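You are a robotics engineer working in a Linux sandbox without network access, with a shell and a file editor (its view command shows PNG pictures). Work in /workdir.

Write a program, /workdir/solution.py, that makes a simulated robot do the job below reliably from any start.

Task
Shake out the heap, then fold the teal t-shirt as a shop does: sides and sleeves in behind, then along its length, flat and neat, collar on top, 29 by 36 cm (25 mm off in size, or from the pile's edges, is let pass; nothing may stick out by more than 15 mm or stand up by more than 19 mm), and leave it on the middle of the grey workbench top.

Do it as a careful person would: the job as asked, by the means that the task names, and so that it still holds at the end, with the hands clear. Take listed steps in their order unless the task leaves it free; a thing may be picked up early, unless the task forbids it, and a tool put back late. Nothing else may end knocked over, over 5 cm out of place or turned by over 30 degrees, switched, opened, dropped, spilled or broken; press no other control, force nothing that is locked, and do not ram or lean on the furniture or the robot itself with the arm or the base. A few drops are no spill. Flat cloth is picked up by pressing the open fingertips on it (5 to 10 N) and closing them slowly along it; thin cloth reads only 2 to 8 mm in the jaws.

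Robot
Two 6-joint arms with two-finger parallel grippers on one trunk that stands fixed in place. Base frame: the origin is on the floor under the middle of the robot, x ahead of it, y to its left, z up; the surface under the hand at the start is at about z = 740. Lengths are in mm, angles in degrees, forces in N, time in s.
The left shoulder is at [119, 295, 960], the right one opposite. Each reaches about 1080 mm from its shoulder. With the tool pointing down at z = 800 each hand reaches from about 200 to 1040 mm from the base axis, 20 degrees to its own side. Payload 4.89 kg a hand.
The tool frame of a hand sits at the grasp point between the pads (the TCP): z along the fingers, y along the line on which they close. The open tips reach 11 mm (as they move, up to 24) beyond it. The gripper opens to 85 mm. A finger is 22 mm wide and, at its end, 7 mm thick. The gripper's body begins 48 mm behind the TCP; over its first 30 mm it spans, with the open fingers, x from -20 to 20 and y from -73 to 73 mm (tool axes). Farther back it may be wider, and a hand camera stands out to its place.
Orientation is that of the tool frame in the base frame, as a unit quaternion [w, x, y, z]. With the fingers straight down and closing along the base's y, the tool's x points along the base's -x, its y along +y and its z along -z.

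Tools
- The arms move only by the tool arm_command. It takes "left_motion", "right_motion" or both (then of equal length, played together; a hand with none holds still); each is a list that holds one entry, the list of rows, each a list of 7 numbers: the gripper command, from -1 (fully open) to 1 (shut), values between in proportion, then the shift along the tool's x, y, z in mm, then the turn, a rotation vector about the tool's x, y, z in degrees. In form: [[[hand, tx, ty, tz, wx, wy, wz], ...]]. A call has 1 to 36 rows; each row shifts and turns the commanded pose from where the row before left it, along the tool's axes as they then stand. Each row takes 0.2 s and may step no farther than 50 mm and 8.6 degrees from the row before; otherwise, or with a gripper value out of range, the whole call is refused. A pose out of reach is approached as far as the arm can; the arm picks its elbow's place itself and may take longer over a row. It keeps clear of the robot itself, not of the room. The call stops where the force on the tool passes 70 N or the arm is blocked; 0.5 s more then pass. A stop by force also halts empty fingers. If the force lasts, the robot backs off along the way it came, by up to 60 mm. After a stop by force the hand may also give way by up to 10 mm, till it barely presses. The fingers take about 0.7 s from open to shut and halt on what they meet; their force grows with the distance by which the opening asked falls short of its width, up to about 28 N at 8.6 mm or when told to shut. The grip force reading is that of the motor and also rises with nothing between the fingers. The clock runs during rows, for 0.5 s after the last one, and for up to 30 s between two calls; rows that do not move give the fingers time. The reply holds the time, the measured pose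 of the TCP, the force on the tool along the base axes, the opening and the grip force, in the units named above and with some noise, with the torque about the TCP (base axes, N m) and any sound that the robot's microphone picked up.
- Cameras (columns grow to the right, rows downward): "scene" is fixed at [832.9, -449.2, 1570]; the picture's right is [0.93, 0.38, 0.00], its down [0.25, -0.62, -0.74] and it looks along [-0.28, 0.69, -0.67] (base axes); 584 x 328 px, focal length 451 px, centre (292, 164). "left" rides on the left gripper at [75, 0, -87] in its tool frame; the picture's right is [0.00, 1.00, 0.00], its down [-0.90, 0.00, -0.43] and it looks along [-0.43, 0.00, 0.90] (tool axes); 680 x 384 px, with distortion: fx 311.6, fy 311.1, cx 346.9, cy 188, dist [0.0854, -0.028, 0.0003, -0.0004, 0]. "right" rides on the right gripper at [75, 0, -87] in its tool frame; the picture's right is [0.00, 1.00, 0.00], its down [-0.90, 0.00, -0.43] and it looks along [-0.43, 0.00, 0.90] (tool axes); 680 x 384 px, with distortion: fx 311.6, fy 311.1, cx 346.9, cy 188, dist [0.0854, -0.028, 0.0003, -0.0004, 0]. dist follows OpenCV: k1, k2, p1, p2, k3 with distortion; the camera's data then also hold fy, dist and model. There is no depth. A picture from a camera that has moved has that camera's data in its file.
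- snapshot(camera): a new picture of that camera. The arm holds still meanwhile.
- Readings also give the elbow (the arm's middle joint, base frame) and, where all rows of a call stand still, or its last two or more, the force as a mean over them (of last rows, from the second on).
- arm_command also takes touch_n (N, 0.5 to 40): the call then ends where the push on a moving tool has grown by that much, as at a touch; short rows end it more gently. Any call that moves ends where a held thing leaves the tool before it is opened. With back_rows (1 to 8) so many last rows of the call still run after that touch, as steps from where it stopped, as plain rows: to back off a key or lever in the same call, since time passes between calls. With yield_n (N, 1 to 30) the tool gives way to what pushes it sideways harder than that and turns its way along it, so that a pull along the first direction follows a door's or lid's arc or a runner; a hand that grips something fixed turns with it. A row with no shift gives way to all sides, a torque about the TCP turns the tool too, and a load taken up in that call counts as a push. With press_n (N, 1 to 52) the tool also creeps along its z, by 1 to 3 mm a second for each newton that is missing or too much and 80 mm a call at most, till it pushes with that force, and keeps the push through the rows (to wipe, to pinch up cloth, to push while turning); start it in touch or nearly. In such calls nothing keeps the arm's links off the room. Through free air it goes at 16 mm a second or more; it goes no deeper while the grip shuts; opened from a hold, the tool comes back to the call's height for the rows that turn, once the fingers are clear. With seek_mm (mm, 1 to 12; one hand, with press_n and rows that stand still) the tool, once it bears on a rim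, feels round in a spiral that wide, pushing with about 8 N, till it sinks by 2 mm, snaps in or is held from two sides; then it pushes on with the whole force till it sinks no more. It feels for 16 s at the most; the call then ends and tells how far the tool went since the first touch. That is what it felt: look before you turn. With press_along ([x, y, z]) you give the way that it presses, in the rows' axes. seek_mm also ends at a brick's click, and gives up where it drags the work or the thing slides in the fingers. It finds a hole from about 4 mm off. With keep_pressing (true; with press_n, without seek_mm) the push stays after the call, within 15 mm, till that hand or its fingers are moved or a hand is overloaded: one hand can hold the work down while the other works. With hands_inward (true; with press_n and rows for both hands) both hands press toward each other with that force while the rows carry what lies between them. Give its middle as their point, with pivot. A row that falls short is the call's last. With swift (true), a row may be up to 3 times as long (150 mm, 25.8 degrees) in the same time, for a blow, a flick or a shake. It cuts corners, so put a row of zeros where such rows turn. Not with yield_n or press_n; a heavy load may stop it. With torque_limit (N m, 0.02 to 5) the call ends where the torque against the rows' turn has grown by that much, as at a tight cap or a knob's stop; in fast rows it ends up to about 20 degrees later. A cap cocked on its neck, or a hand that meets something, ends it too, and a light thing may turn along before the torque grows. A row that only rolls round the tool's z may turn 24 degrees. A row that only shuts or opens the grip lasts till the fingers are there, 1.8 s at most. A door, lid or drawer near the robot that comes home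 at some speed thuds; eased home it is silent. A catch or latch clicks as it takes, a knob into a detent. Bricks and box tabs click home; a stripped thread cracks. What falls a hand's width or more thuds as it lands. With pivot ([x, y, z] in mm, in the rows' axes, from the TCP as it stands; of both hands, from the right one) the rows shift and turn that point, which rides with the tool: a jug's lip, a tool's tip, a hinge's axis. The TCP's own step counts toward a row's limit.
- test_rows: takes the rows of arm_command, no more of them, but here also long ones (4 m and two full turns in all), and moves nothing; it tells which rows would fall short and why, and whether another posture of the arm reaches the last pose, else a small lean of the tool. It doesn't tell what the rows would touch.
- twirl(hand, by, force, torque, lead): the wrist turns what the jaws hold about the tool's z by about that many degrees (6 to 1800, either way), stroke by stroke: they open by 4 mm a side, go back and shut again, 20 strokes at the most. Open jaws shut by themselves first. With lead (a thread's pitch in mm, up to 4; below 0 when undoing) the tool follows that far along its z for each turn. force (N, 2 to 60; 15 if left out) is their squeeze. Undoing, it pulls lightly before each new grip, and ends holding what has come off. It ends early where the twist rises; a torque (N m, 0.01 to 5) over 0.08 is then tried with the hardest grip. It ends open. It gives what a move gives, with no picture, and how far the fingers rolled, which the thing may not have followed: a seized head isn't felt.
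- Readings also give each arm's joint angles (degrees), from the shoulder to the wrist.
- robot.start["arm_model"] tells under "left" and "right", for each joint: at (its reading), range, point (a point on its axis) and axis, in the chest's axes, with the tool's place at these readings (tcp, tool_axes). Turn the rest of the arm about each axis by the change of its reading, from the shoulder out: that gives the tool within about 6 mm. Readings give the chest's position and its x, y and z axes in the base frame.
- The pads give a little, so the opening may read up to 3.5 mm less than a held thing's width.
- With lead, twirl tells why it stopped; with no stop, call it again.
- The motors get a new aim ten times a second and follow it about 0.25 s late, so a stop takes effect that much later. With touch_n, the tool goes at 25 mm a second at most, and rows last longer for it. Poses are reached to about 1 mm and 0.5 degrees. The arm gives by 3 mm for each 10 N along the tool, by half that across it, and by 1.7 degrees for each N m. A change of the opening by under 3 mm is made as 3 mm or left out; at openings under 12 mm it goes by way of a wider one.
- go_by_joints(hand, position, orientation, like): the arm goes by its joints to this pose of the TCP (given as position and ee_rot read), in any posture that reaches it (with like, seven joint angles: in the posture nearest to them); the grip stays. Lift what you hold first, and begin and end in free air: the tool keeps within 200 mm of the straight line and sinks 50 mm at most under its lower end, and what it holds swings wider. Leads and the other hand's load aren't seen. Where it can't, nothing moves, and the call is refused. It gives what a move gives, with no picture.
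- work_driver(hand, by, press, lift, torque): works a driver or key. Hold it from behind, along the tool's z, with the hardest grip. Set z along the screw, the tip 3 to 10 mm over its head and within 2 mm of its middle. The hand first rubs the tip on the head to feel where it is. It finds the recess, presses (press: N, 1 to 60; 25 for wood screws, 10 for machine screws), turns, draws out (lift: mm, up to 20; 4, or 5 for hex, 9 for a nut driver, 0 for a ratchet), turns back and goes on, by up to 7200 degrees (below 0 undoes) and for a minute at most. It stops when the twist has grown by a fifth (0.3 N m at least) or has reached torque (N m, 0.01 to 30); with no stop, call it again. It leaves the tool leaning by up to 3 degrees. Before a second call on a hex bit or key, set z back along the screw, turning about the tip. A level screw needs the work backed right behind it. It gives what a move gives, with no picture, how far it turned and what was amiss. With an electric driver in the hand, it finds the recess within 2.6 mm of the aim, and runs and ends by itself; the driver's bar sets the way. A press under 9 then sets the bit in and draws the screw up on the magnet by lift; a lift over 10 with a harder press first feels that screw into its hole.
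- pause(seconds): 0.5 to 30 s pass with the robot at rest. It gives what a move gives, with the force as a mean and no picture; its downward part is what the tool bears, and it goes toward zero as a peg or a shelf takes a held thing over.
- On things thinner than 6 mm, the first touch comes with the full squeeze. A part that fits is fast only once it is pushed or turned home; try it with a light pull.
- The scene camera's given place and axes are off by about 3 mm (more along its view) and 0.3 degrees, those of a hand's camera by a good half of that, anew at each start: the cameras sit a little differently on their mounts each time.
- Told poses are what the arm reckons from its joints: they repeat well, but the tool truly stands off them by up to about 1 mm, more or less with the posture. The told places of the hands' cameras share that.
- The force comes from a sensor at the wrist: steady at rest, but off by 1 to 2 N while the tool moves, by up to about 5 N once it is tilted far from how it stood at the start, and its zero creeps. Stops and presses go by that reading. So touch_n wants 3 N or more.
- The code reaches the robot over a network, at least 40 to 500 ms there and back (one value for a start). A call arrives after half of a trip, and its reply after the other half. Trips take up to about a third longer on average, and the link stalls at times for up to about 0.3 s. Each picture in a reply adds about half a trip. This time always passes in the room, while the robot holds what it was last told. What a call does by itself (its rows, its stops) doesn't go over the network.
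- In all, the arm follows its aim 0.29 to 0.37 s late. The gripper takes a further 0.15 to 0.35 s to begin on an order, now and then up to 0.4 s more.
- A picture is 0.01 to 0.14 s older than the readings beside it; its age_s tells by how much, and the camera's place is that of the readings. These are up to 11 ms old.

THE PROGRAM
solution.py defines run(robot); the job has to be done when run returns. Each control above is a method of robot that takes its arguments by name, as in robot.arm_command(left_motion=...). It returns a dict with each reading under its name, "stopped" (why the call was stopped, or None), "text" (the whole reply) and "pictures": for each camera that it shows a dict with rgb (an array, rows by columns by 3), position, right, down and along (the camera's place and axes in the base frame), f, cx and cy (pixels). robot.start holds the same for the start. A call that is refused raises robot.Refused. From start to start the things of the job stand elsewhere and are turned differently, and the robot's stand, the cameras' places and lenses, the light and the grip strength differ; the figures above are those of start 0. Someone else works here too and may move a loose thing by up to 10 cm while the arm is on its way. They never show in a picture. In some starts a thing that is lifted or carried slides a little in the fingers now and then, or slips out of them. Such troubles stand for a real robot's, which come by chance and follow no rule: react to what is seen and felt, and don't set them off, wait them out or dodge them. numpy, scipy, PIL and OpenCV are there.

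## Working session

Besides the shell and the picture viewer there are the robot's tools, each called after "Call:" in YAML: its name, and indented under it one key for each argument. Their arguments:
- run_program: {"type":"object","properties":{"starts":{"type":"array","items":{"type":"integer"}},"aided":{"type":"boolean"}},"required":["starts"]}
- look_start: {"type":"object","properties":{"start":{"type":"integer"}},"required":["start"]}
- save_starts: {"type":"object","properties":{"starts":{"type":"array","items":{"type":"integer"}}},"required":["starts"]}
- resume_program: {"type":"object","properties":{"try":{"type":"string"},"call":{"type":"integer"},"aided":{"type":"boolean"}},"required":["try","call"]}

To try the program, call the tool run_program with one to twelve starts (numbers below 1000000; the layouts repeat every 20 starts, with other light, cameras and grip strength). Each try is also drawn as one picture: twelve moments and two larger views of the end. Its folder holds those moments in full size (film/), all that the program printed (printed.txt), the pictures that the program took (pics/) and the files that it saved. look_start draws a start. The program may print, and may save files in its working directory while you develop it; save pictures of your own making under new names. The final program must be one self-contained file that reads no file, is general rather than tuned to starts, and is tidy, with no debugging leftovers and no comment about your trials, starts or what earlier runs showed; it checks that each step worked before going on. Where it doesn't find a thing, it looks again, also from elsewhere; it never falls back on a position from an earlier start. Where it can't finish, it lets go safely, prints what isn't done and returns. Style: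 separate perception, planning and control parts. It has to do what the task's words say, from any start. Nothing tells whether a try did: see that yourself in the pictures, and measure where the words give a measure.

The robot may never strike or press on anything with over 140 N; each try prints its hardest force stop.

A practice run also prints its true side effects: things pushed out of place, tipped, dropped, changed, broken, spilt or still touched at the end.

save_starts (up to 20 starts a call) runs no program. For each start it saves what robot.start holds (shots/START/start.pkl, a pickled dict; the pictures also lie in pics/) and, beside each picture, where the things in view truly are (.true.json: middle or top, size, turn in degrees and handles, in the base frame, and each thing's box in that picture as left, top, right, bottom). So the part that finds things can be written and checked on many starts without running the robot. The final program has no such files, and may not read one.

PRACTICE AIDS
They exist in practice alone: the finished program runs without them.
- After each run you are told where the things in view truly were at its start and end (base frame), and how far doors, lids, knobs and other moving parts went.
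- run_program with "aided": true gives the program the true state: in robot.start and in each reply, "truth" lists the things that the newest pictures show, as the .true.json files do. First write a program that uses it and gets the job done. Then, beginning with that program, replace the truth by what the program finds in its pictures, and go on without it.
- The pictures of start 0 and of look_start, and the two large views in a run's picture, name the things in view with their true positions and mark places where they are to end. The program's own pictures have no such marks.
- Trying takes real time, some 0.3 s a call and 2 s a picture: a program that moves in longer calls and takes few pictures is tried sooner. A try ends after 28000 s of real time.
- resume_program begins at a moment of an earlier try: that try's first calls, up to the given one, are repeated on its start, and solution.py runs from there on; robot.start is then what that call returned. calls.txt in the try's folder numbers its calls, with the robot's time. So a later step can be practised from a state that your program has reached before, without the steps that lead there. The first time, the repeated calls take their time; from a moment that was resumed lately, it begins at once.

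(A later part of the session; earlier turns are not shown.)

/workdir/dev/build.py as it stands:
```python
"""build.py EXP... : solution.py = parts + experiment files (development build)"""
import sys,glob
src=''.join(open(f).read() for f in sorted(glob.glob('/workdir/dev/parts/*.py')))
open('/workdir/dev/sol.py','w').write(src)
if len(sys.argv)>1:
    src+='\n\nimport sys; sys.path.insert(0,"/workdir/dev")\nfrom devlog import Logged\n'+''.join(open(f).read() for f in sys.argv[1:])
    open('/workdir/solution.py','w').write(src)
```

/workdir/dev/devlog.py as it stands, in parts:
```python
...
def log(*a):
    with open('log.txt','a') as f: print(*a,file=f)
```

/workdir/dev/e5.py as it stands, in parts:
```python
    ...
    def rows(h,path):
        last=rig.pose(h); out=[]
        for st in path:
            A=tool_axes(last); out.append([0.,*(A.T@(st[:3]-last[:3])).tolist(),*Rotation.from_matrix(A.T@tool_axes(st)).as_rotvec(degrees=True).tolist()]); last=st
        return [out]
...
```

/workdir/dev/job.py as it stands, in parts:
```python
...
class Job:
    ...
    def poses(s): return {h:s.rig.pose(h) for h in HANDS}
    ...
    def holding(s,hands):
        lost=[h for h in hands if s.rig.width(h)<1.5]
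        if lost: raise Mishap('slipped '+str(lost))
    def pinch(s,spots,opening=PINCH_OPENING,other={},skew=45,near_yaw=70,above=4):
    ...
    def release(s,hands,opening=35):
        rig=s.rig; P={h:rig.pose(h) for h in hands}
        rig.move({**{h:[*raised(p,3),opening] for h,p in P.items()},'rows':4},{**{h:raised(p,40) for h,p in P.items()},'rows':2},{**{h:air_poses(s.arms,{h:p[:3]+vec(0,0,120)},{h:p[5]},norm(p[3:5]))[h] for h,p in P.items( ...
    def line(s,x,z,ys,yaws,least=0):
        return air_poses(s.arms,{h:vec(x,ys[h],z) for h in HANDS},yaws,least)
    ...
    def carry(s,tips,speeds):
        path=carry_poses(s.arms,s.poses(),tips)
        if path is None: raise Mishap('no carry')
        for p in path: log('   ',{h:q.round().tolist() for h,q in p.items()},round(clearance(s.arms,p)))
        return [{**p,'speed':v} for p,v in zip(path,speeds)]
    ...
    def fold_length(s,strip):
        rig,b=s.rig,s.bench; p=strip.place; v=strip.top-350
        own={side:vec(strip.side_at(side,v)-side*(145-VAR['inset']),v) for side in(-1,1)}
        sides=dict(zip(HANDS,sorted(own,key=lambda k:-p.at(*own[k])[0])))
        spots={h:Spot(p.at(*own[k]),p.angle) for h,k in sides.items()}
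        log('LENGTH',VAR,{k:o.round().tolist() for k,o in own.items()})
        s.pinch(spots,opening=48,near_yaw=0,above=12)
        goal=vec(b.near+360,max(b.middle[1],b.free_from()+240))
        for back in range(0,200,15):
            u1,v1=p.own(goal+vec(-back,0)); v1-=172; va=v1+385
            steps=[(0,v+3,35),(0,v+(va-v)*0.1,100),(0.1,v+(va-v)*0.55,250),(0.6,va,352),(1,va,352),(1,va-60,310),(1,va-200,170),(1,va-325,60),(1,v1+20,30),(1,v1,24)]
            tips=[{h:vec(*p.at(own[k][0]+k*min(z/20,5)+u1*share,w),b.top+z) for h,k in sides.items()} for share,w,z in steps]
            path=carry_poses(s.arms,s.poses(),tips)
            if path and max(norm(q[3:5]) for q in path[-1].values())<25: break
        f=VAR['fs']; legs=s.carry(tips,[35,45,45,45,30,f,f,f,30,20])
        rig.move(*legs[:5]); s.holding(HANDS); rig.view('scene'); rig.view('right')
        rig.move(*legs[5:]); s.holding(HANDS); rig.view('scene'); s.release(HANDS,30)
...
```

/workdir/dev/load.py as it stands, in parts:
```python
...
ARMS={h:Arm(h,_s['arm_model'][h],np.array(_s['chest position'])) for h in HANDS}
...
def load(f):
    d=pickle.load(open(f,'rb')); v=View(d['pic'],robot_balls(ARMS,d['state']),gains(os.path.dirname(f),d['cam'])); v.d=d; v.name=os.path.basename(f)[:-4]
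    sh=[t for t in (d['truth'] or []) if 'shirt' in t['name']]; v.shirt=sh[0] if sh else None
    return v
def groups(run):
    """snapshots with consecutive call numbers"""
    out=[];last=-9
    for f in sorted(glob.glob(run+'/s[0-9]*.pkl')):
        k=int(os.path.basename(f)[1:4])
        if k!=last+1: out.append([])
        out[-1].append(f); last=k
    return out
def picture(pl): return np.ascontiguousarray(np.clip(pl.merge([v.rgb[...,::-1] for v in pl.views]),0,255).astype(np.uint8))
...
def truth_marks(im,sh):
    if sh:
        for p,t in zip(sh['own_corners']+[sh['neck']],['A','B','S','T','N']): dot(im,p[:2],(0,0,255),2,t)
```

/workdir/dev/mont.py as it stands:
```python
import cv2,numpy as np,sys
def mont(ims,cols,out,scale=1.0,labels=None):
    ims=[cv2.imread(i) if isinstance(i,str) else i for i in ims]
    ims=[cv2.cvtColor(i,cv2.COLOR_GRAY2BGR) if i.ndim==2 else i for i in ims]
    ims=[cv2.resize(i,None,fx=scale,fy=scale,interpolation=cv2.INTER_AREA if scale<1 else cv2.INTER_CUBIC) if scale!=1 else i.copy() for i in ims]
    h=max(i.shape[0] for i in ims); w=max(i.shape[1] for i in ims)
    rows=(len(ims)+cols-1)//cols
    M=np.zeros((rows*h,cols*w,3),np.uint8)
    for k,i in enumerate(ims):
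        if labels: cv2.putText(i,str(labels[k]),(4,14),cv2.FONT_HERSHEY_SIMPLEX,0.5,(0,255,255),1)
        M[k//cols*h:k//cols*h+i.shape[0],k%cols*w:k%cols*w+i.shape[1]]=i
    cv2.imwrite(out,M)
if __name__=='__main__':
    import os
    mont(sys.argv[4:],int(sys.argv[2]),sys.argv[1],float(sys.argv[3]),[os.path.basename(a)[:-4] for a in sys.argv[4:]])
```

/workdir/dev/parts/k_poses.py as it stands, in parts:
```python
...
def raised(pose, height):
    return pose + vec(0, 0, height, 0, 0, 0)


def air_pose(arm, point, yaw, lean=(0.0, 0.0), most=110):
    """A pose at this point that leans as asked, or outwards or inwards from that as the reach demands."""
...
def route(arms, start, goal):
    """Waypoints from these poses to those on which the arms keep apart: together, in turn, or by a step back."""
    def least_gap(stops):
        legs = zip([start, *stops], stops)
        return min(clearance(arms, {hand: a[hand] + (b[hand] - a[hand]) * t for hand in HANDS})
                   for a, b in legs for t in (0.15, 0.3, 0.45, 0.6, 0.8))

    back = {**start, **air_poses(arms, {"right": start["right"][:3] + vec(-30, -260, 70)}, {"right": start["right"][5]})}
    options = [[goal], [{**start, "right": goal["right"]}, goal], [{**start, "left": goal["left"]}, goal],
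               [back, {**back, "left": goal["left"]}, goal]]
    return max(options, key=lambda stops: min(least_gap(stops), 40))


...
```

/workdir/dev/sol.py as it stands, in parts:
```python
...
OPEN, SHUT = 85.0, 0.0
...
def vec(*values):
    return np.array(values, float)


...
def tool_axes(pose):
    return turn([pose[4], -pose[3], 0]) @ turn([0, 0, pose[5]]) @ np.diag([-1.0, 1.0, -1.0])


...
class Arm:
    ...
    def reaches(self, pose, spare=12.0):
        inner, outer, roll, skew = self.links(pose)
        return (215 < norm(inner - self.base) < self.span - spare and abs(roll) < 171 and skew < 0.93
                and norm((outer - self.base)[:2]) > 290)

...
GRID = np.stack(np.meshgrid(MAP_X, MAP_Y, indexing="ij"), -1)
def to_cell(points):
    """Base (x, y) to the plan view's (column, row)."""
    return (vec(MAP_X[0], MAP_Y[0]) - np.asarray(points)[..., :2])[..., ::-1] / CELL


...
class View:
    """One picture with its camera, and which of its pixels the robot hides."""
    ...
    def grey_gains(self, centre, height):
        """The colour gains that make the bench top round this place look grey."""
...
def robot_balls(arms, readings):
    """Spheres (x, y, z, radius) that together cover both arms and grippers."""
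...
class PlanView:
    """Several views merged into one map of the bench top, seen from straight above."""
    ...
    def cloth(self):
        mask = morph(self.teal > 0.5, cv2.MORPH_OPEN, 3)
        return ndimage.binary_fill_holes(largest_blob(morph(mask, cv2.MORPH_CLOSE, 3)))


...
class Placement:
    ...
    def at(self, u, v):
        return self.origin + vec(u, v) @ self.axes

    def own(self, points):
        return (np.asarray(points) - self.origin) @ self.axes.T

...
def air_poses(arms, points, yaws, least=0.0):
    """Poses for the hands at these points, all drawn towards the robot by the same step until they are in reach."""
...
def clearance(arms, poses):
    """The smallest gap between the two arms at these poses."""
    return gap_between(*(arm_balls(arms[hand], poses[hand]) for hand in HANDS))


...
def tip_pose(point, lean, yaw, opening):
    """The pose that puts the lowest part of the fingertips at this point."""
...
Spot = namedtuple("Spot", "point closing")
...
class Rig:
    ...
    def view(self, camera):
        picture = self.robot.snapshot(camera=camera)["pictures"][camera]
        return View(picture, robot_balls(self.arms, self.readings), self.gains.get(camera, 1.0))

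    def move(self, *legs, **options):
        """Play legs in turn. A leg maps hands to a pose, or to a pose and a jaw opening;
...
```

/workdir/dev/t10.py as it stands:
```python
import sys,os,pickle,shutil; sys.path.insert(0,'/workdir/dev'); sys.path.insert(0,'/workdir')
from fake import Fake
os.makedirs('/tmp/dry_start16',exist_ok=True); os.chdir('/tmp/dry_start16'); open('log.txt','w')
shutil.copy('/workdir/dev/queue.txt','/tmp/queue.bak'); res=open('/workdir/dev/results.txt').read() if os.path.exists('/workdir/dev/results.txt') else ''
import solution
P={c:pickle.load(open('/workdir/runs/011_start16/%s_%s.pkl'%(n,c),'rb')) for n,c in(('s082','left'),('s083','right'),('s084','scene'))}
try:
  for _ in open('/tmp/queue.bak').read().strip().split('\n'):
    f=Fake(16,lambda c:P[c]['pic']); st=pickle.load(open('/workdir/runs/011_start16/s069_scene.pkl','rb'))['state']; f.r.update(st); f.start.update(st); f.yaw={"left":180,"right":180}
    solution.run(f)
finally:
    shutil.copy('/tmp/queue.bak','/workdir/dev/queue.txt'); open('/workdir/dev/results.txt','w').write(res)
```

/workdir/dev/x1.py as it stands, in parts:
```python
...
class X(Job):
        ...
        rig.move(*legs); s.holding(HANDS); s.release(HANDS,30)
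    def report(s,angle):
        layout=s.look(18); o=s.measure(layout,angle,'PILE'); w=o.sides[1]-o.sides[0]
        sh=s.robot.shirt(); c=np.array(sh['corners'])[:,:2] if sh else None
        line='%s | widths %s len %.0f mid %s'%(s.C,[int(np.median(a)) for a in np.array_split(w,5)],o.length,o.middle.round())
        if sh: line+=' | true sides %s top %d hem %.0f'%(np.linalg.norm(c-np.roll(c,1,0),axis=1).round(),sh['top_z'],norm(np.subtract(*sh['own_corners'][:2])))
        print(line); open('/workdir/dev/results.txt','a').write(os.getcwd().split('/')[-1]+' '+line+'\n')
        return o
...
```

```bash
cd /workdir/dev; cat > planshow.py <<'E'
"""planshow.py out cols scale run:group ... : plan views (cropped round the cloth) with truth marks"""
from load import *
ims=[];labs=[]
for a in sys.argv[4:]:
    run,g=a.split(':'); base=run; run='/workdir/runs/'+run; G=[x for x in groups(run) if len(x)>=3]; vs=[]
    for f in G[int(g)]:
        d=pickle.load(open(f,'rb')); v=View(d['pic'],robot_balls(ARMS,d['state'])); v.rgb*=np.float32(v.grey_gains(vec(700,250),740)); vs.append(v)
    sh=[t for t in (d['truth'] or []) if 'shirt' in t['name']]
    pl=PlanView(vs,758); im=picture(pl); m=pl.cloth(); truth_marks(im,sh[0] if sh else None)
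    c=to_cell(GRID[m].mean(0)).astype(int); r=int(max(110,np.abs(to_cell(GRID[m])-c).max()+10))
    g=im.astype(np.float32); g=np.clip((g-40)*1.7,0,255).astype(np.uint8)
    ims.append(np.pad(g,((r,r),(r,r),(0,0)))[c[1]:c[1]+2*r,c[0]:c[0]+2*r]); labs.append(a)
mont(ims,int(sys.argv[2]),sys.argv[1],float(sys.argv[3]),labs)
E
python planshow.py /tmp/a.png 4 1.6 011_start16:-1 012_start16:0 013_start16:0 014_start16:0; python - <<'E'
from mont import mont
import glob,cv2
fs=sorted(glob.glob('/workdir/runs/014_start16/film/*'));print(fs)
E
```

```text
['/workdir/runs/014_start16/film/00_161s.png', '/workdir/runs/014_start16/film/01_161s.png', '/workdir/runs/014_start16/film/02_161s.png', '/workdir/runs/014_start16/film/03_161s.png', '/workdir/runs/014_start16/film/04_175s.png', '/workdir/runs/014_start16/film/05_175s.png', '/workdir/runs/014_start16/film/06_184s.png', '/workdir/runs/014_start16/film/07_184s.png', '/workdir/runs/014_start16/film/08_190s.png', '/workdir/runs/014_start16/film/09_190s.png', '/workdir/runs/014_start16/film/10_190s.png', '/workdir/runs/014_start16/film/11_190s.png']
```

View /tmp/a.png

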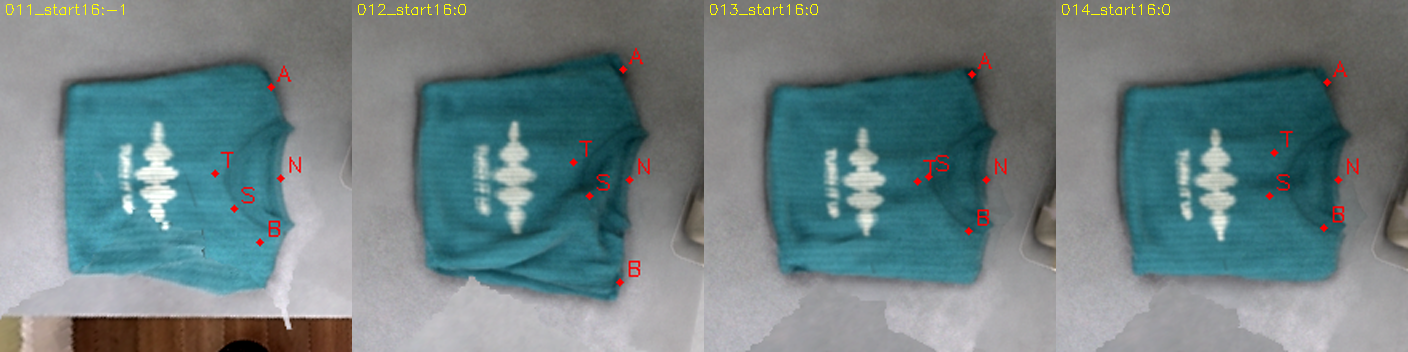

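View /workdir/runs/014_start16/film.png

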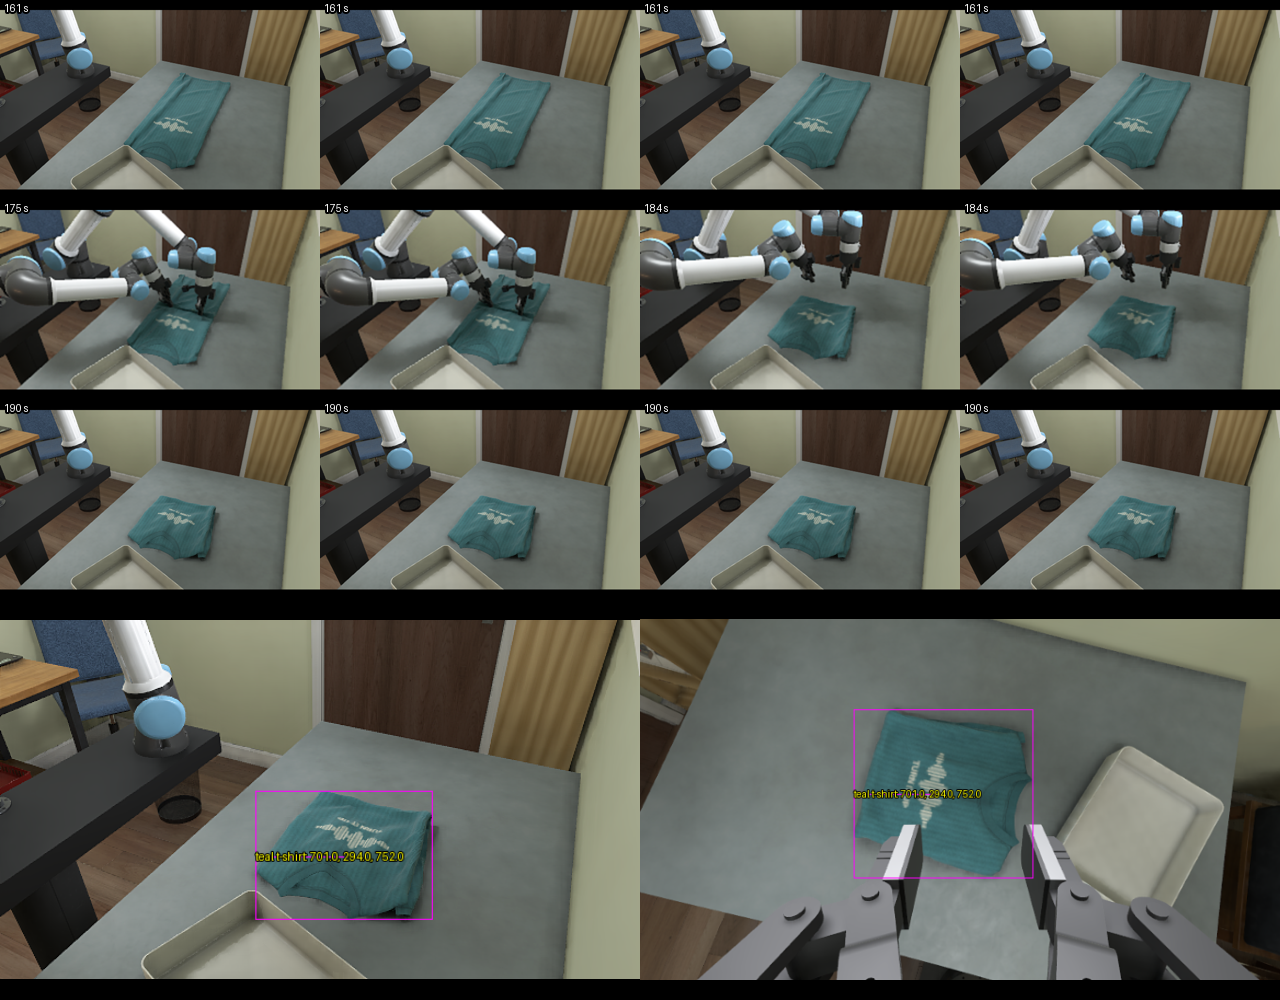

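```bash
cd /workdir/dev; python - <<'E'
s=open('x1.py').read()
old=s[s.index("        spots={h:Spot(p.at(*own[k]),p.angle)"):s.index("    def report")]
new='''        if C.get('single'): sides={'left':sides['left']}
        spots={h:Spot(p.at(*own[k]),p.angle) for h,k in sides.items()}
        s.pinch(spots,opening=C.get('open',48),near_yaw=0,above=4,force=C.get('force',7),skew=C.get('skew',45),other={} if len(sides)==2 else air_poses(s.arms,{'right':vec(450,-250,1200)},{'right':180}))
        H=C.get('H',345); e=C.get('e',3); va=v+C.get('go',340); v1=va-C.get('back',370)
        steps=[(v+3,35),(v+(va-v)*0.1,100),(v+(va-v)*0.5,H*0.75),(va,H),(va-50,H-25),(va-200,170),(v1+50,60),(v1+15,30),(v1,24)]
        tips=[{h:vec(*p.at(own[k][0]+k*e*min(z/100,1),w),b.top+z) for h,k in sides.items()} for w,z in steps]
        f,g=C.get('up',45),C.get('down',45); speeds=[35,f,f,f,g,g,g,min(g,45),20]
        if 'tilt' in C:
            P=s.poses(); legs=[]
            for t,(w,z),sp in zip(tips,steps,speeds):
                leg={h:tip_pose(t[h],P[h][3:5]-k*p.axes[0]*C['tilt']*np.clip((z-30)/70,0,1),P[h][5],SHUT) for h,k in sides.items()}
                log('   ',{h:(q.round().tolist(),s.arms[h].reaches(q)) for h,q in leg.items()},len(leg)>1 and round(clearance(s.arms,leg)))
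                legs.append({**leg,'speed':sp})
        else: legs=s.carry(tips,speeds)
        rig.move(*legs[:4]); rig.view('scene') if C.get('peek') else 0
        rig.move(*legs[4:]); s.holding(sides); s.release(list(sides),30)
'''
s=s.replace(old,new).replace("        rig.move(*legs[:4]); rig.view('scene') if C.get('peek') else 0\n        rig.move(*legs[4:]);","        if C.get('peek'): rig.move(*legs[:4]); rig.view('scene'); legs=legs[4:]\n        rig.move(*legs);")
open('x1.py','w').write(s)
E
python build.py job.py x1.py
cat > queue.txt <<'E'
u=55,tilt=0
u=0,single=1,tilt=0,peek=1
u=75,tilt=20
u=90,tilt=0,e=-20
E
python t10.py | cut -c1-200 | head -20; grep -E "^pinch|False" /tmp/dry_start16/log.txt | cut -c1-200
```

```text
UNREACHABLE left 12 [769.0, 65.0, 1111.0, -10.0, -0.0, 1.0] 827.0 [16.91  0.05]
UNREACHABLE right 26 [631.0, 428.0, 790.0, 34.0, 10.0, 16.0] 823.0 [-31.75   0.35]
UNREACHABLE right 0 [631.0, 428.0, 791.0, 34.0, 10.0, 16.0] 823.0 [-31.75   0.35]
UNREACHABLE right 1 [631.0, 428.0, 791.0, 34.0, 10.0, 16.0] 823.0 [-31.75   0.35]
UNREACHABLE right 2 [631.0, 428.0, 792.0, 34.0, 10.0, 16.0] 823.0 [-31.75   0.35]
UNREACHABLE right 3 [631.0, 428.0, 793.0, 34.0, 10.0, 16.0] 823.0 [-31.75   0.35]
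UNREACHABLE right 4 [631.0, 428.0, 811.0, 34.0, 10.0, 16.0] 823.0 [-31.75   0.35]
UNREACHABLE right 5 [631.0, 428.0, 830.0, 34.0, 10.0, 16.0] 823.0 [-31.75   0.35]
ARMS CLOSE [34, 34, 34, 34, 34, 34, 22, 10, 0, -9] {'left': [760.0, 435.0, 910.0, 10.0, 0.0, 1.0], 'right': [631.0, 428.0, 910.0, 20.0, 29.0, 16.0]}
{'u': 55, 'tilt': 0} | widths [298, 302, 322, 351, 350] len 352 mid [590. 318.] | true sides [657. 282. 647. 280.] top 767 hem 164
pinch {'left': [759.0, 405.0, 763.0, -10.0, -0.0, 1.0], 'right': [634.0, 399.0, 764.0, 34.0, 10.0, 16.0]}
    {'left': ([769.0, 65.0, 1111.0, -10.0, -0.0, 1.0], False), 'right': ([636.0, 58.0, 1111.0, 34.0, 10.0, 16.0], True)} 38
    {'left': ([760.0, 420.0, 796.0, -10.0, -0.0, 1.0], True), 'right': ([631.0, 413.0, 796.0, 34.0, 10.0, 16.0], False)} 35
    {'left': ([760.0, 435.0, 790.0, -10.0, -0.0, 1.0], True), 'right': ([631.0, 428.0, 790.0, 34.0, 10.0, 16.0], False)} 34
pinch {'left': [700.0, 403.0, 761.0, 0.0, 0.0, 1.0]}
    {'left': ([701.0, 400.0, 799.0, 0.0, -0.0, 1.0], True)} False
    {'left': ([704.0, 369.0, 864.0, 0.0, -0.0, 1.0], True)} False
    {'left': ([707.0, 233.0, 1023.0, 0.0, -0.0, 1.0], True)} False
    {'left': ([710.0, 63.0, 1109.0, 0.0, -0.0, 1.0], True)} False
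    {'left': ([709.0, 113.0, 1084.0, 0.0, -0.0, 1.0], True)} False
    {'left': ([706.0, 263.0, 934.0, 0.0, -0.0, 1.0], True)} False
    {'left': ([702.0, 383.0, 824.0, 0.0, -0.0, 1.0], True)} False
    {'left': ([701.0, 418.0, 794.0, 0.0, -0.0, 1.0], True)} False
    {'left': ([700.0, 433.0, 788.0, 0.0, -0.0, 1.0], True)} FalseTraceback (most recent call last):
  File "/workdir/dev/t10.py", line 10, in <module>
    solution.run(f)
    ~~~~~~~~~~~~^^^
  File "/workdir/solution.py", line 1246, in run
    s.fold_length(strip); o=s.report(strip.place.angle)
                            ~~~~~~~~^^^^^^^^^^^^^^^^^^^
  File "/workdir/solution.py", line 1236, in report
    layout=s.look(18); o=s.measure(layout,angle,'PILE'); w=o.sides[1]-o.sides[0]
  File "/workdir/solution.py", line 976, in look
    rig.move(*s.travel({h:camera_pose(rig.arms[h],vec(b.near+230,y+dy,1400),vec(b.near+340,y+dy,740),180) for h,dy in(('left',180),('right',-230))},PINCH_OPENING))
              ~~~~~~~~^^^^^^^^^^^^^^^^^^^^^^^^^^^^^^^^^^^^^^^^^^^^^^^^^^^^^^^^^^^^^^^^^^^^^^^^^^^^^^^^^^^^^^^^^^^^^^^^^^^^^^^^^^^^^^^^^^^^^^^^^^^^^^^^^^^^^^^^^^^^
  File "/workdir/solution.py", line 957, in travel
    return [{**{h:p if opening is None or h not in goal else [*p,opening] for h,p in stop.items()},'speed':140} for stop in route(s.arms,start,{**start,**goal})]
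                                                                                                                            ~~~~~^^^^^^^^^^^^^^^^^^^^^^^^^^^^^^^
  File "/workdir/solution.py", line 656, in route
    back = {**start, **air_poses(arms, {"right": start["right"][:3] + vec(-30, -260, 70)}, {"right": start["right"][5]})}
                       ~~~~~~~~~^^^^^^^^^^^^^^^^^^^^^^^^^^^^^^^^^^^^^^^^^^^^^^^^^^^^^^^^^^^^^^^^^^^^^^^^^^^^^^^^^^^^^^^^
  File "/workdir/solution.py", line 631, in air_poses
    raise OutOfReach("no pose within reach")
solution.OutOfReach: no pose within reach
```

```bash
cd /workdir/dev; python - <<'E'
s=open('parts/k_poses.py').read()
old=s[s.index('    back = {**start'):s.index('    return max(options')]
new='''    options = [[goal], [{**start, "right": goal["right"]}, goal], [{**start, "left": goal["left"]}, goal]]
    aside = air_pose(arms["right"], start["right"][:3] + vec(-30, -260, 70), start["right"][5])
    if aside is not None:
        options.append([{**start, "right": aside}, {**goal, "right": aside}, goal])
'''
open('parts/k_poses.py','w').write(s.replace(old,new))
s=open('job.py').read()
old=s[s.index("        rig.move({**{h:[*raised(p,3),opening]"):s.index("    def line(")]
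new='''        clear={h:air_pose(s.arms[h],p[:3]+vec(0,0,50)-70*tool_axes(p)[:,2],p[5],p[3:5]) for h,p in P.items()}
        rig.move({**{h:[*raised(p,3),opening] for h,p in P.items()},'rows':4},{**{h:raised(p,40) for h,p in P.items()},'rows':2},{**{h:p for h,p in clear.items() if p is not None},'rows':2})
'''
open('job.py','w').write(s.replace(old,new))
s=open('x1.py').read()
s=s.replace("p.at(own[k][0]+k*e*min(z/100,1),w),b.top+z) for h,k in sides.items()} for w,z in steps]","p.at(own[k][0]+k*e*min(z/100,1),w)+vec(C.get('dx',-50)*np.clip((i-1)/2,0,1),0),b.top+z) for h,k in sides.items()} for i,(w,z) in enumerate(steps)]")
open('x1.py','w').write(s)
E
python build.py job.py x1.py
python t10.py | cut -c1-200 | head -20; grep -E "^pinch|False\)" /tmp/dry_start16/log.txt | cut -c1-200
```

```text
{'u': 55, 'tilt': 0} | widths [298, 302, 322, 351, 350] len 352 mid [590. 318.] | true sides [657. 282. 647. 280.] top 767 hem 164
{'u': 0, 'single': 1, 'tilt': 0, 'peek': 1} | widths [298, 302, 322, 351, 350] len 352 mid [590. 318.] | true sides [657. 282. 647. 280.] top 767 hem 164
UNREACHABLE left 12 [748.0, 99.0, 1094.0, -20.0, -0.0, 1.0] 829.0 [13.6   0.09]
UNREACHABLE left 13 [743.0, 65.0, 1111.0, -20.0, -0.0, 1.0] 845.0 [15.83  0.1 ]
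UNREACHABLE left 14 [743.0, 90.0, 1099.0, -20.0, -0.0, 1.0] 830.0 [14.25  0.09]
ARMS CLOSE [45, 69, 59, 24, 9, -9, -24, -35, -52, -50, -41, -25, -3, 22, 2, -16, -25, -20, -11, -4, 4, 22, 42, 61, 72, 56, 39, 39] {'left': [765.0, 235.0, 1025.0, -20.0, -0.0, 1.0], 'right': [583.0, 2
{'u': 75, 'tilt': 20} | widths [298, 302, 322, 351, 350] len 352 mid [590. 318.] | true sides [657. 282. 647. 280.] top 767 hem 164
{'u': 90, 'tilt': 0, 'e': -20} | widths [298, 302, 322, 351, 350] len 352 mid [590. 318.] | true sides [657. 282. 647. 280.] top 767 hem 164
pinch {'left': [759.0, 405.0, 763.0, -10.0, -0.0, 1.0], 'right': [634.0, 399.0, 764.0, 34.0, 10.0, 16.0]}
pinch {'left': [700.0, 403.0, 761.0, 0.0, 0.0, 1.0]}
pinch {'left': [775.0, 405.0, 761.0, 0.0, 0.0, 1.0], 'right': [616.0, 399.0, 764.0, 27.0, 8.0, 16.0]}
    {'left': ([743.0, 65.0, 1111.0, -20.0, -0.0, 1.0], False), 'right': ([562.0, 59.0, 1109.0, 47.0, 8.0, 16.0], True)} 22
    {'left': ([742.0, 115.0, 1086.0, -20.0, -0.0, 1.0], False), 'right': ([561.0, 109.0, 1084.0, 47.0, 8.0, 16.0], True)} -16
pinch {'left': [790.0, 405.0, 761.0, 0.0, 0.0, 1.0], 'right': [601.0, 399.0, 764.0, 27.0, 8.0, 16.0]}
```

```bash
cd /workdir/dev; cat > queue.txt <<'E'
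u=55,tilt=0
u=0,single=1,tilt=0,peek=1
u=90,tilt=0,e=-20
u=75,tilt=0,open=28,force=5
E
cat > res.sh <<'E'
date; cd /workdir; tail -n $1 dev/results.txt; for r in $(ls -d runs/* | tail -$1); do grep -E "6 rows. ..press_n" $r/log.txt | cut -c1-190; done
cd dev; python planshow.py /tmp/a.png 4 1.6 $(ls ../runs | tail -$1 | sed 's/$/:0/')
E
```

```text
(no output)
```

Call:
resume_program:
  try: "011_start16"
  call: 69
  aided: true

```text
start 16: the program ran to its end; ended at 184 s after 9 calls; force stops 0; side effects: none; picture: runs/015_start16/film.png
truly, at the start (base frame, mm): teal t-shirt middle [692.0, 276.0, 786.0], its own corners (two of the hem, then the upper outer ends) [[594.0, 318.0, 742.0], [625.0, 300.0, 741.0], [595.0, 237.0, 770.0], [596.0, 250.0, 744.0]], the middle of its top edge [750.0, 255.0, 819.0], 12% lying open; washing basket middle [707.0, -123.0, 775.0], turned 161.0 degrees
truly, at the end (base frame, mm): middle of the grey workbench top top [705.0, 260.0, 740.0], turned -90.0 degrees; teal t-shirt middle [652.0, 281.0, 755.0], its own corners (two of the hem, then the upper outer ends) [[781.0, 144.0, 742.0], [617.0, 163.0, 741.0], [573.0, 114.0, 741.0], [708.0, 222.0, 747.0]], the middle of its top edge [648.0, 123.0, 744.0], 29% lying open
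{'u': 55, 'tilt': 0} | widths [260, 276, 314, 302, 304] len 348 mid [656. 277.] | true sides [312. 314. 293. 234.] top 787 hem 165
```

Call:
resume_program:
  try: "011_start16"
  call: 69
  aided: true

```text
start 16: the program ran to its end; ended at 185 s after 11 calls; force stops 0; side effects: none; picture: runs/016_start16/film.png
truly, at the start (base frame, mm): teal t-shirt middle [692.0, 276.0, 786.0], its own corners (two of the hem, then the upper outer ends) [[594.0, 318.0, 742.0], [625.0, 300.0, 741.0], [595.0, 237.0, 770.0], [596.0, 250.0, 744.0]], the middle of its top edge [750.0, 255.0, 819.0], 12% lying open; washing basket middle [707.0, -123.0, 775.0], turned 161.0 degrees
truly, at the end (base frame, mm): teal t-shirt middle [656.0, 249.0, 763.0], its own corners (two of the hem, then the upper outer ends) [[725.0, 203.0, 741.0], [550.0, 184.0, 742.0], [690.0, 115.0, 741.0], [681.0, 144.0, 741.0]], the middle of its top edge [666.0, 142.0, 774.0], 20% lying open
{'u': 0, 'single': 1, 'tilt': 0, 'peek': 1} | widths [192, 221, 249, 258, 246] len 310 mid [664. 249.] | true sides [256. 256. 126. 339.] top 810 hem 176
```

Call:
resume_program:
  try: "011_start16"
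  call: 69
  aided: true

```text
start 16: the program ran to its end; ended at 185 s after 9 calls; force stops 0; side effects: none; picture: runs/017_start16/film.png
truly, at the start (base frame, mm): teal t-shirt middle [692.0, 276.0, 786.0], its own corners (two of the hem, then the upper outer ends) [[594.0, 318.0, 742.0], [625.0, 300.0, 741.0], [595.0, 237.0, 770.0], [596.0, 250.0, 744.0]], the middle of its top edge [750.0, 255.0, 819.0], 12% lying open; washing basket middle [707.0, -123.0, 775.0], turned 161.0 degrees
truly, at the end (base frame, mm): middle of the grey workbench top top [705.0, 260.0, 740.0], turned -90.0 degrees; teal t-shirt middle [646.0, 288.0, 754.0], its own corners (two of the hem, then the upper outer ends) [[773.0, 131.0, 767.0], [616.0, 172.0, 741.0], [595.0, 152.0, 744.0], [680.0, 223.0, 746.0]], the middle of its top edge [640.0, 118.0, 747.0], 30% lying open
{'u': 90, 'tilt': 0, 'e': -20} | widths [270, 282, 298, 322, 330] len 348 mid [648. 280.] | true sides [294. 315. 302. 257.] top 783 hem 164
```

Call:
resume_program:
  try: "011_start16"
  call: 69
  aided: true

```text
start 16: the program crashed; ended at 174 s after 3 calls; force stops 0; side effects: shirt is still touched; picture: runs/018_start16/film.png
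truly, at the start (base frame, mm): teal t-shirt middle [692.0, 276.0, 786.0], its own corners (two of the hem, then the upper outer ends) [[594.0, 318.0, 742.0], [625.0, 300.0, 741.0], [595.0, 237.0, 770.0], [596.0, 250.0, 744.0]], the middle of its top edge [750.0, 255.0, 819.0], 12% lying open; washing basket middle [707.0, -123.0, 775.0], turned 161.0 degrees
truly, at the end (base frame, mm): middle of the grey workbench top top [705.0, 260.0, 740.0], turned -90.0 degrees; teal t-shirt middle [696.0, 375.0, 746.0], its own corners (two of the hem, then the upper outer ends) [[771.0, 735.0, 742.0], [609.0, 715.0, 741.0], [751.0, 187.0, 746.0], [653.0, 205.0, 741.0]], the middle of its top edge [700.0, 75.0, 742.0], 56% lying open
Traceback (most recent call last):
  File "solution.py", line 1248, in run
    s.fold_length(strip); o=s.report(strip.place.angle)
    ~~~~~~~~~~~~~^^^^^^^
  File "solution.py", line 1223, in fold_length
    s.pinch(spots,opening=C.get('open',48),near_yaw=0,above=4,force=C.get('force',7),skew=C.get('skew',45),other={} if len(sides)==2 else air_poses(s.arms,{'right':vec(450,-250,1200)},{'right':180}))
    ~~~~~~~^^^^^^^^^^^^^^^^^^^^^^^^^^^^^^^^^^^^^^^^^^^^^^^^^^^^^^^^^^^^^^^^^^^^^^^^^^^^^^^^^^^^^^^^^^^^^^^^^^^^^^^^^^^^^^^^^^^^^^^^^^^^^^^^^^^^^^^^^^^^^^^^^^^^^^^^^^^^^^^^^^^^^^^^^^^^^^^^^^^^^^^^^^^^
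  File "solution.py", line 1215, in pinch
    s.holding(poses)
    ~~~~~~~~~^^^^^^^
  File "solution.py", line 984, in holding
    if lost: raise Mishap('slipped '+str(lost))
             ^^^^^^^^^^^^^^^^^^^^^^^^^^^^^^^^^^
<run_path>.Mishap: slipped ['left']
```

```bash
bash /workdir/dev/res.sh 4
```

```text
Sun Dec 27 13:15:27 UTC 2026
014_start16 {'u': 75, 'up': 45, 'down': 45, 'skew': 45} | widths [292, 300, 310, 328, 332] len 350 mid [704. 278.] | true sides [302. 336. 306. 286.] top 789 hem 227
015_start16 {'u': 55, 'tilt': 0} | widths [260, 276, 314, 302, 304] len 348 mid [656. 277.] | true sides [312. 314. 293. 234.] top 787 hem 165
016_start16 {'u': 0, 'single': 1, 'tilt': 0, 'peek': 1} | widths [192, 221, 249, 258, 246] len 310 mid [664. 249.] | true sides [256. 256. 126. 339.] top 810 hem 176
017_start16 {'u': 90, 'tilt': 0, 'e': -20} | widths [270, 282, 298, 322, 330] len 348 mid [648. 280.] | true sides [294. 315. 302. 257.] top 783 hem 164
  #3 [  52 +37] t=171.6 (+4.1, 6 rows) {'press_n': 7} L [758, 404, 768] F[0.1, 0.7, 4.4] w3.4 g30 R [638, 399, 767] F[-0.8, 0.0, 6.7] w4.2 g30 
  #3 [  61 +47] t=172.5 (+6.8, 6 rows) {'press_n': 7} L [700, 403, 766] F[1.1, -1.0, 4.6] w4.6 g8 
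  #3 [ 108 +90] t=172.5 (+6.7, 6 rows) {'press_n': 7} L [791, 405, 768] F[-1.0, 0.0, 6.0] w7.2 g26 R [604, 397, 770] F[0.3, -1.9, 5.4] w4.9 g8 
  #3 [  83 +61] t=174.1 (+6.7, 6 rows) {'press_n': 5} L [775, 405, 767] F[-0.6, 0.3, 4.6] w0.0 g1 R [616, 397, 770] F[0.3, -0.9, 4.9] w2.3 g9 Traceback (most recent call last):
  File "/workdir/dev/planshow.py", line 6, in <module>
    for f in G[int(g)]:
             ~^^^^^^^^
IndexError: list index out of range
```

View /tmp/a.png

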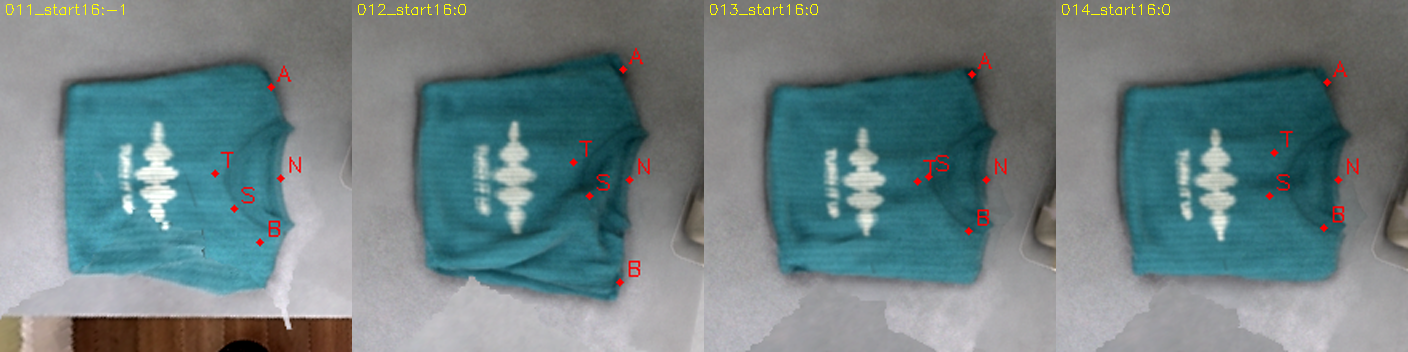

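```bash
cd /workdir/dev; python planshow.py /tmp/a.png 3 2 015_start16:0 016_start16:0 017_start16:0; python - <<'E'
from mont import mont
import glob,cv2
ims=[cv2.imread('/workdir/runs/%s_start16/film.png'%r)[620:980,130:570] for r in('015','016','017')]
a=cv2.imread('/tmp/a.png'); mont(ims,3,'/tmp/b.png'); b=cv2.imread('/tmp/b.png')
mont([a,b],1,'/tmp/a.png')
E
```

```text
(no output)
```

View /tmp/a.png

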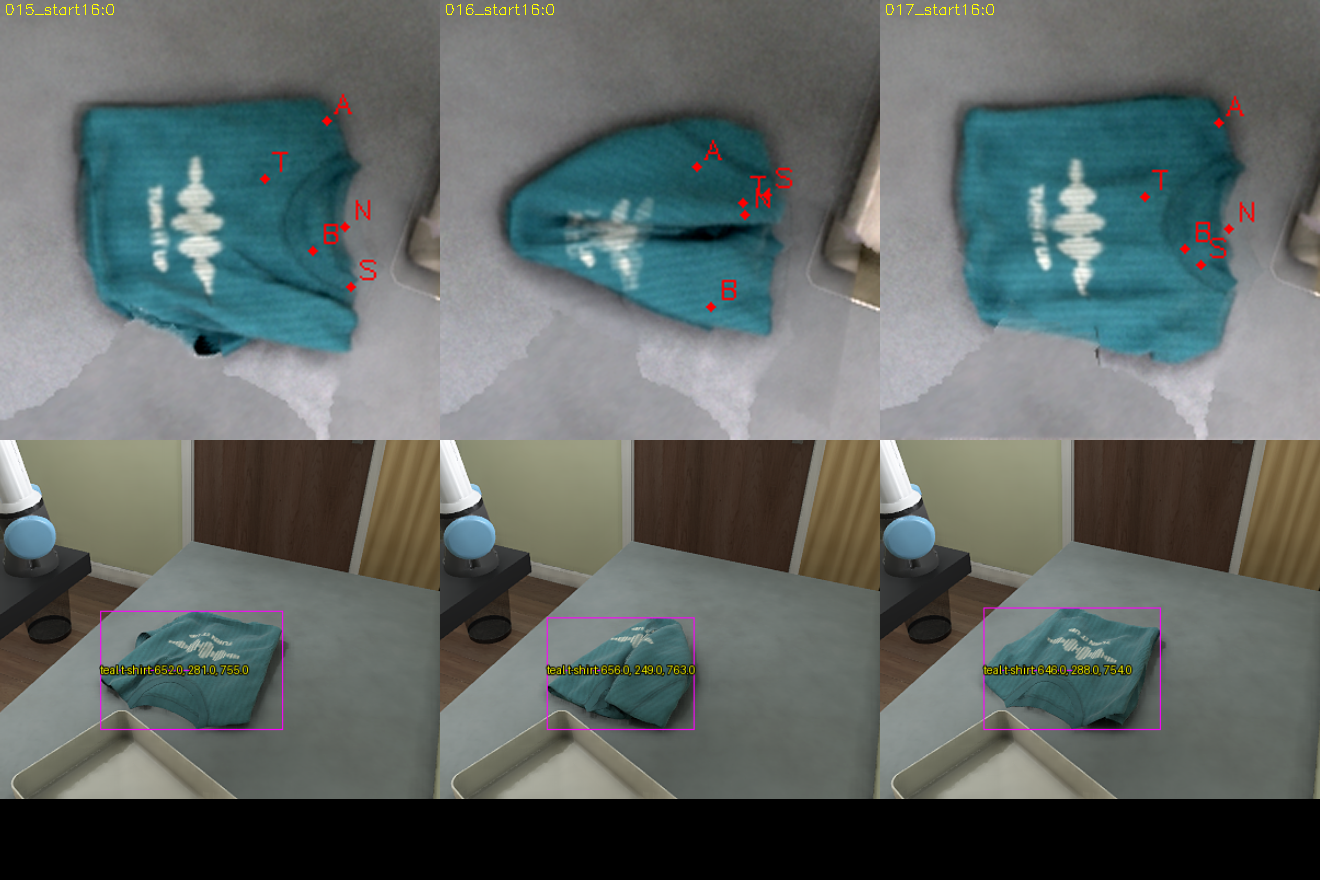

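```bash
cd /workdir/dev; grep -vE "^  #.*(snap|rows)" ../runs/007_start0/log.txt | cut -c1-200 | tail -20; grep snap ../runs/007_start0/log.txt | tail -12 | cut -c1-170; ls ../runs/007_start0 ../runs/008_start0 | tr '\n' ' '; python - <<'E'
from load import *
for r in ('007_start0','008_start0'):
    print([[os.path.basename(f) for f in g] for g in groups('/workdir/runs/'+r)])
E
grep -n "def " ../runs/007_start0/solution.py | tail -22
```

```text
HOLD False True [145. 609.] [145.  19.] face up True over 49 19 498
pinch scheme 1 {'right': [593.0, 146.0, 762.0, -0.0, 0.0, 98.0], 'left': [515.0, 731.0, 762.0, -0.0, 0.0, 98.0]}
taut 645.5999999999999
LOOK share 0.89 score 1187 rival 788 angle 269 print 0 hem 0.7/1.0 side 0.0/1.0 cuff 0.0/1.0 shoulder 0.0/1.0 neck 0.2/0.2
ROUND 4
far edge [6.0, 6.0, 7.0, 8.0, 9.0, 10.0, 8.0, 9.0, 10.0] fold at 137.0
pinch scheme 0 {'right': [347.0, 271.0, 762.0, 0.0, 0.0, 89.0], 'left': [456.0, 717.0, 762.0, 0.0, 0.0, 89.0]}
LOOK share 0.62 score 574 rival 564 angle 270 print 0 hem 0.2/1.0 side 0.0/1.0 cuff 0.0/0.0 shoulder 0.0/0.2 neck 0.0/0.4
edges {-1: [-18.0, -16.0, -13.0, -8.0, -6.0, -4.0, -3.0, -4.0, -2.0, 2.0], 1: [7.0, 0.0, 4.0, -1.0, 0.0, -4.0, -6.0, -10.0, -11.0, -10.0]}
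pinch scheme 1 {'right': [553.0, 125.0, 761.0, 0.0, -0.0, -2.0], 'left': [769.0, 119.0, 761.0, 0.0, -0.0, -2.0]}
LENGTH high True D 394.2161336886867
  at 604 70 {'right': [553.0, 135.0, 810.0, 0.0, 0.0, -1.0], 'left': [769.0, 129.0, 810.0, 0.0, -0.0, -1.0]} clear 26
  at 614 130 {'right': [553.0, 125.0, 870.0, 0.0, 0.0, -1.0], 'left': [769.0, 119.0, 870.0, 0.0, -0.0, -1.0]} clear 27
  at 833 290 {'right': [547.0, -95.0, 1030.0, 0.0, 0.0, -1.0], 'left': [763.0, -100.0, 1030.0, 6.0, -5.0, -1.0]} clear 24
hem seen 374.8090364411921 truth 364.86351038094017
  at 655 290 {'right': [552.0, 83.0, 1030.0, 0.0, 0.0, -1.0], 'left': [768.0, 77.0, 1030.0, 0.0, -0.0, -1.0]} clear 29
  at 447 130 {'right': [558.0, 291.0, 870.0, 2.0, -7.0, -1.0], 'left': [774.0, 285.0, 870.0, -0.0, -10.0, -1.0]} clear 33
  at 357 62 {'right': [560.0, 381.0, 802.0, 14.0, 4.0, -1.0], 'left': [776.0, 375.0, 802.0, -1.0, -20.0, -1.0]} clear 79
  at 337 46 {'right': [561.0, 401.0, 786.0, 18.0, 6.0, -1.0], 'left': [777.0, 395.0, 786.0, -1.0, -25.0, -1.0]} clear 86
LOOK share 0.30 score 565 rival 562 angle 176 print 925 hem 1.0/0.4 side 0.8/0.0 cuff 0.0/0.0 shoulder 0.0/0.0 neck 0.0/0.0
  #56 snap scene oc [[440, 741, 754], [752, 721, 759], [622, 192, 751], [323, 221, 748]] neck [668, 75, 742] open 0.76 top 761
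  #63 snap left oc [[593, 735, 763], [734, 725, 759], [612, 198, 747], [670, 232, 769]] neck [659, 82, 742] open 0.54 top 773
  #64 snap right oc [[593, 735, 763], [734, 725, 759], [612, 198, 747], [670, 232, 769]] neck [659, 82, 742] open 0.54 top 773
  #65 snap scene oc [[593, 735, 763], [734, 725, 759], [612, 198, 747], [670, 232, 769]] neck [659, 82, 742] open 0.54 top 773
  #70 snap scene oc [[605, 364, 762], [749, 356, 759], [607, -80, 929], [618, -24, 867]] neck [654, -118, 984] open 0.41 top 1026
  #71 snap left oc [[605, 364, 762], [749, 356, 759], [607, -78, 929], [604, -41, 860]] neck [654, -118, 984] open 0.41 top 1026
  #72 snap right oc [[605, 364, 762], [749, 356, 759], [607, -78, 929], [604, -41, 860]] neck [654, -118, 984] open 0.41 top 1026
  #74 snap scene oc [[605, 364, 762], [749, 356, 759], [727, 107, 864], [521, 105, 845]] neck [658, 62, 988] open 0.29 top 1029
  #76 snap scene oc [[609, 402, 749], [748, 385, 749], [748, 295, 749], [545, 294, 752]] neck [672, 375, 781] open 0.25 top 815
  #79 snap left oc [[609, 400, 753], [748, 384, 749], [748, 295, 749], [545, 293, 752]] neck [681, 384, 770] open 0.26 top 797
  #80 snap right oc [[609, 400, 753], [748, 384, 749], [748, 295, 749], [545, 293, 752]] neck [681, 384, 770] open 0.26 top 797
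  #81 snap scene oc [[609, 400, 753], [748, 384, 749], [748, 295, 749], [545, 293, 752]] neck [681, 384, 770] open 0.26 top 797
../runs/007_start0: bench.pkl calls.txt film film.png log.txt pics printed.txt s002_left.pkl s003_right.pkl s004_scene.pkl s009_right.pkl s011_right.pkl s020_left.pkl s021_right.pkl s022_scene.pkl s031_left.pkl s032_right.pkl s033_scene.pkl s043_left.pkl s044_right.pkl s045_scene.pkl s054_left.pkl s055_right.pkl s056_scene.pkl s063_left.pkl s064_right.pkl s065_scene.pkl s070_scene.pkl s071_left.pkl s072_right.pkl s074_scene.pkl s076_scene.pkl s079_left.pkl s080_right.pkl s081_scene.pkl solution.py  ../runs/008_start0: calls.txt film film.png printed.txt solution.py [['s002_left.pkl', 's003_right.pkl', 's004_scene.pkl'], ['s009_right.pkl'], ['s011_right.pkl'], ['s020_left.pkl', 's021_right.pkl', 's022_scene.pkl'], ['s031_left.pkl', 's032_right.pkl', 's033_scene.pkl'], ['s043_left.pkl', 's044_right.pkl', 's045_scene.pkl'], ['s054_left.pkl', 's055_right.pkl', 's056_scene.pkl'], ['s063_left.pkl', 's064_right.pkl', 's065_scene.pkl'], ['s070_scene.pkl', 's071_left.pkl', 's072_right.pkl'], ['s074_scene.pkl'], ['s076_scene.pkl'], ['s079_left.pkl', 's080_right.pkl', 's081_scene.pkl']]
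[]
767:    def move(self, *legs, **options):
789:    def play(self, tracks, **options):
817:    def __init__(s,robot):
819:    def survey(s):
832:    def look(s):
838:    def yaws(s): return {h:float(np.clip(s.rig.pose(h)[5],-70,100)) for h in HANDS}
839:    def holding(s,hands):
842:    def pinch(s,spots,opening=45,other={},skew=90,near_yaw=None,above=4):
858:    def release(s,hands,opening=40):
861:    def line(s,x,z,ys,yaws,least=0):
863:    def lift(s,hands,h=60):
865:    def shake_out(s,spot):
885:    def stretch(s,x,z,middle,gap,yaws):
895:    def spread(s,gap):
902:    def farthest(s,y,yaw,most=32):
905:    def change_hands(s):
918:    def turn_over(s,layout,hold):
936:    def fold_side(s,layout):
952:    def fold_length(s,layout,before):
963:        def at(v,z,lean=0):
982:    def run(s):
1007:def run(robot):
```

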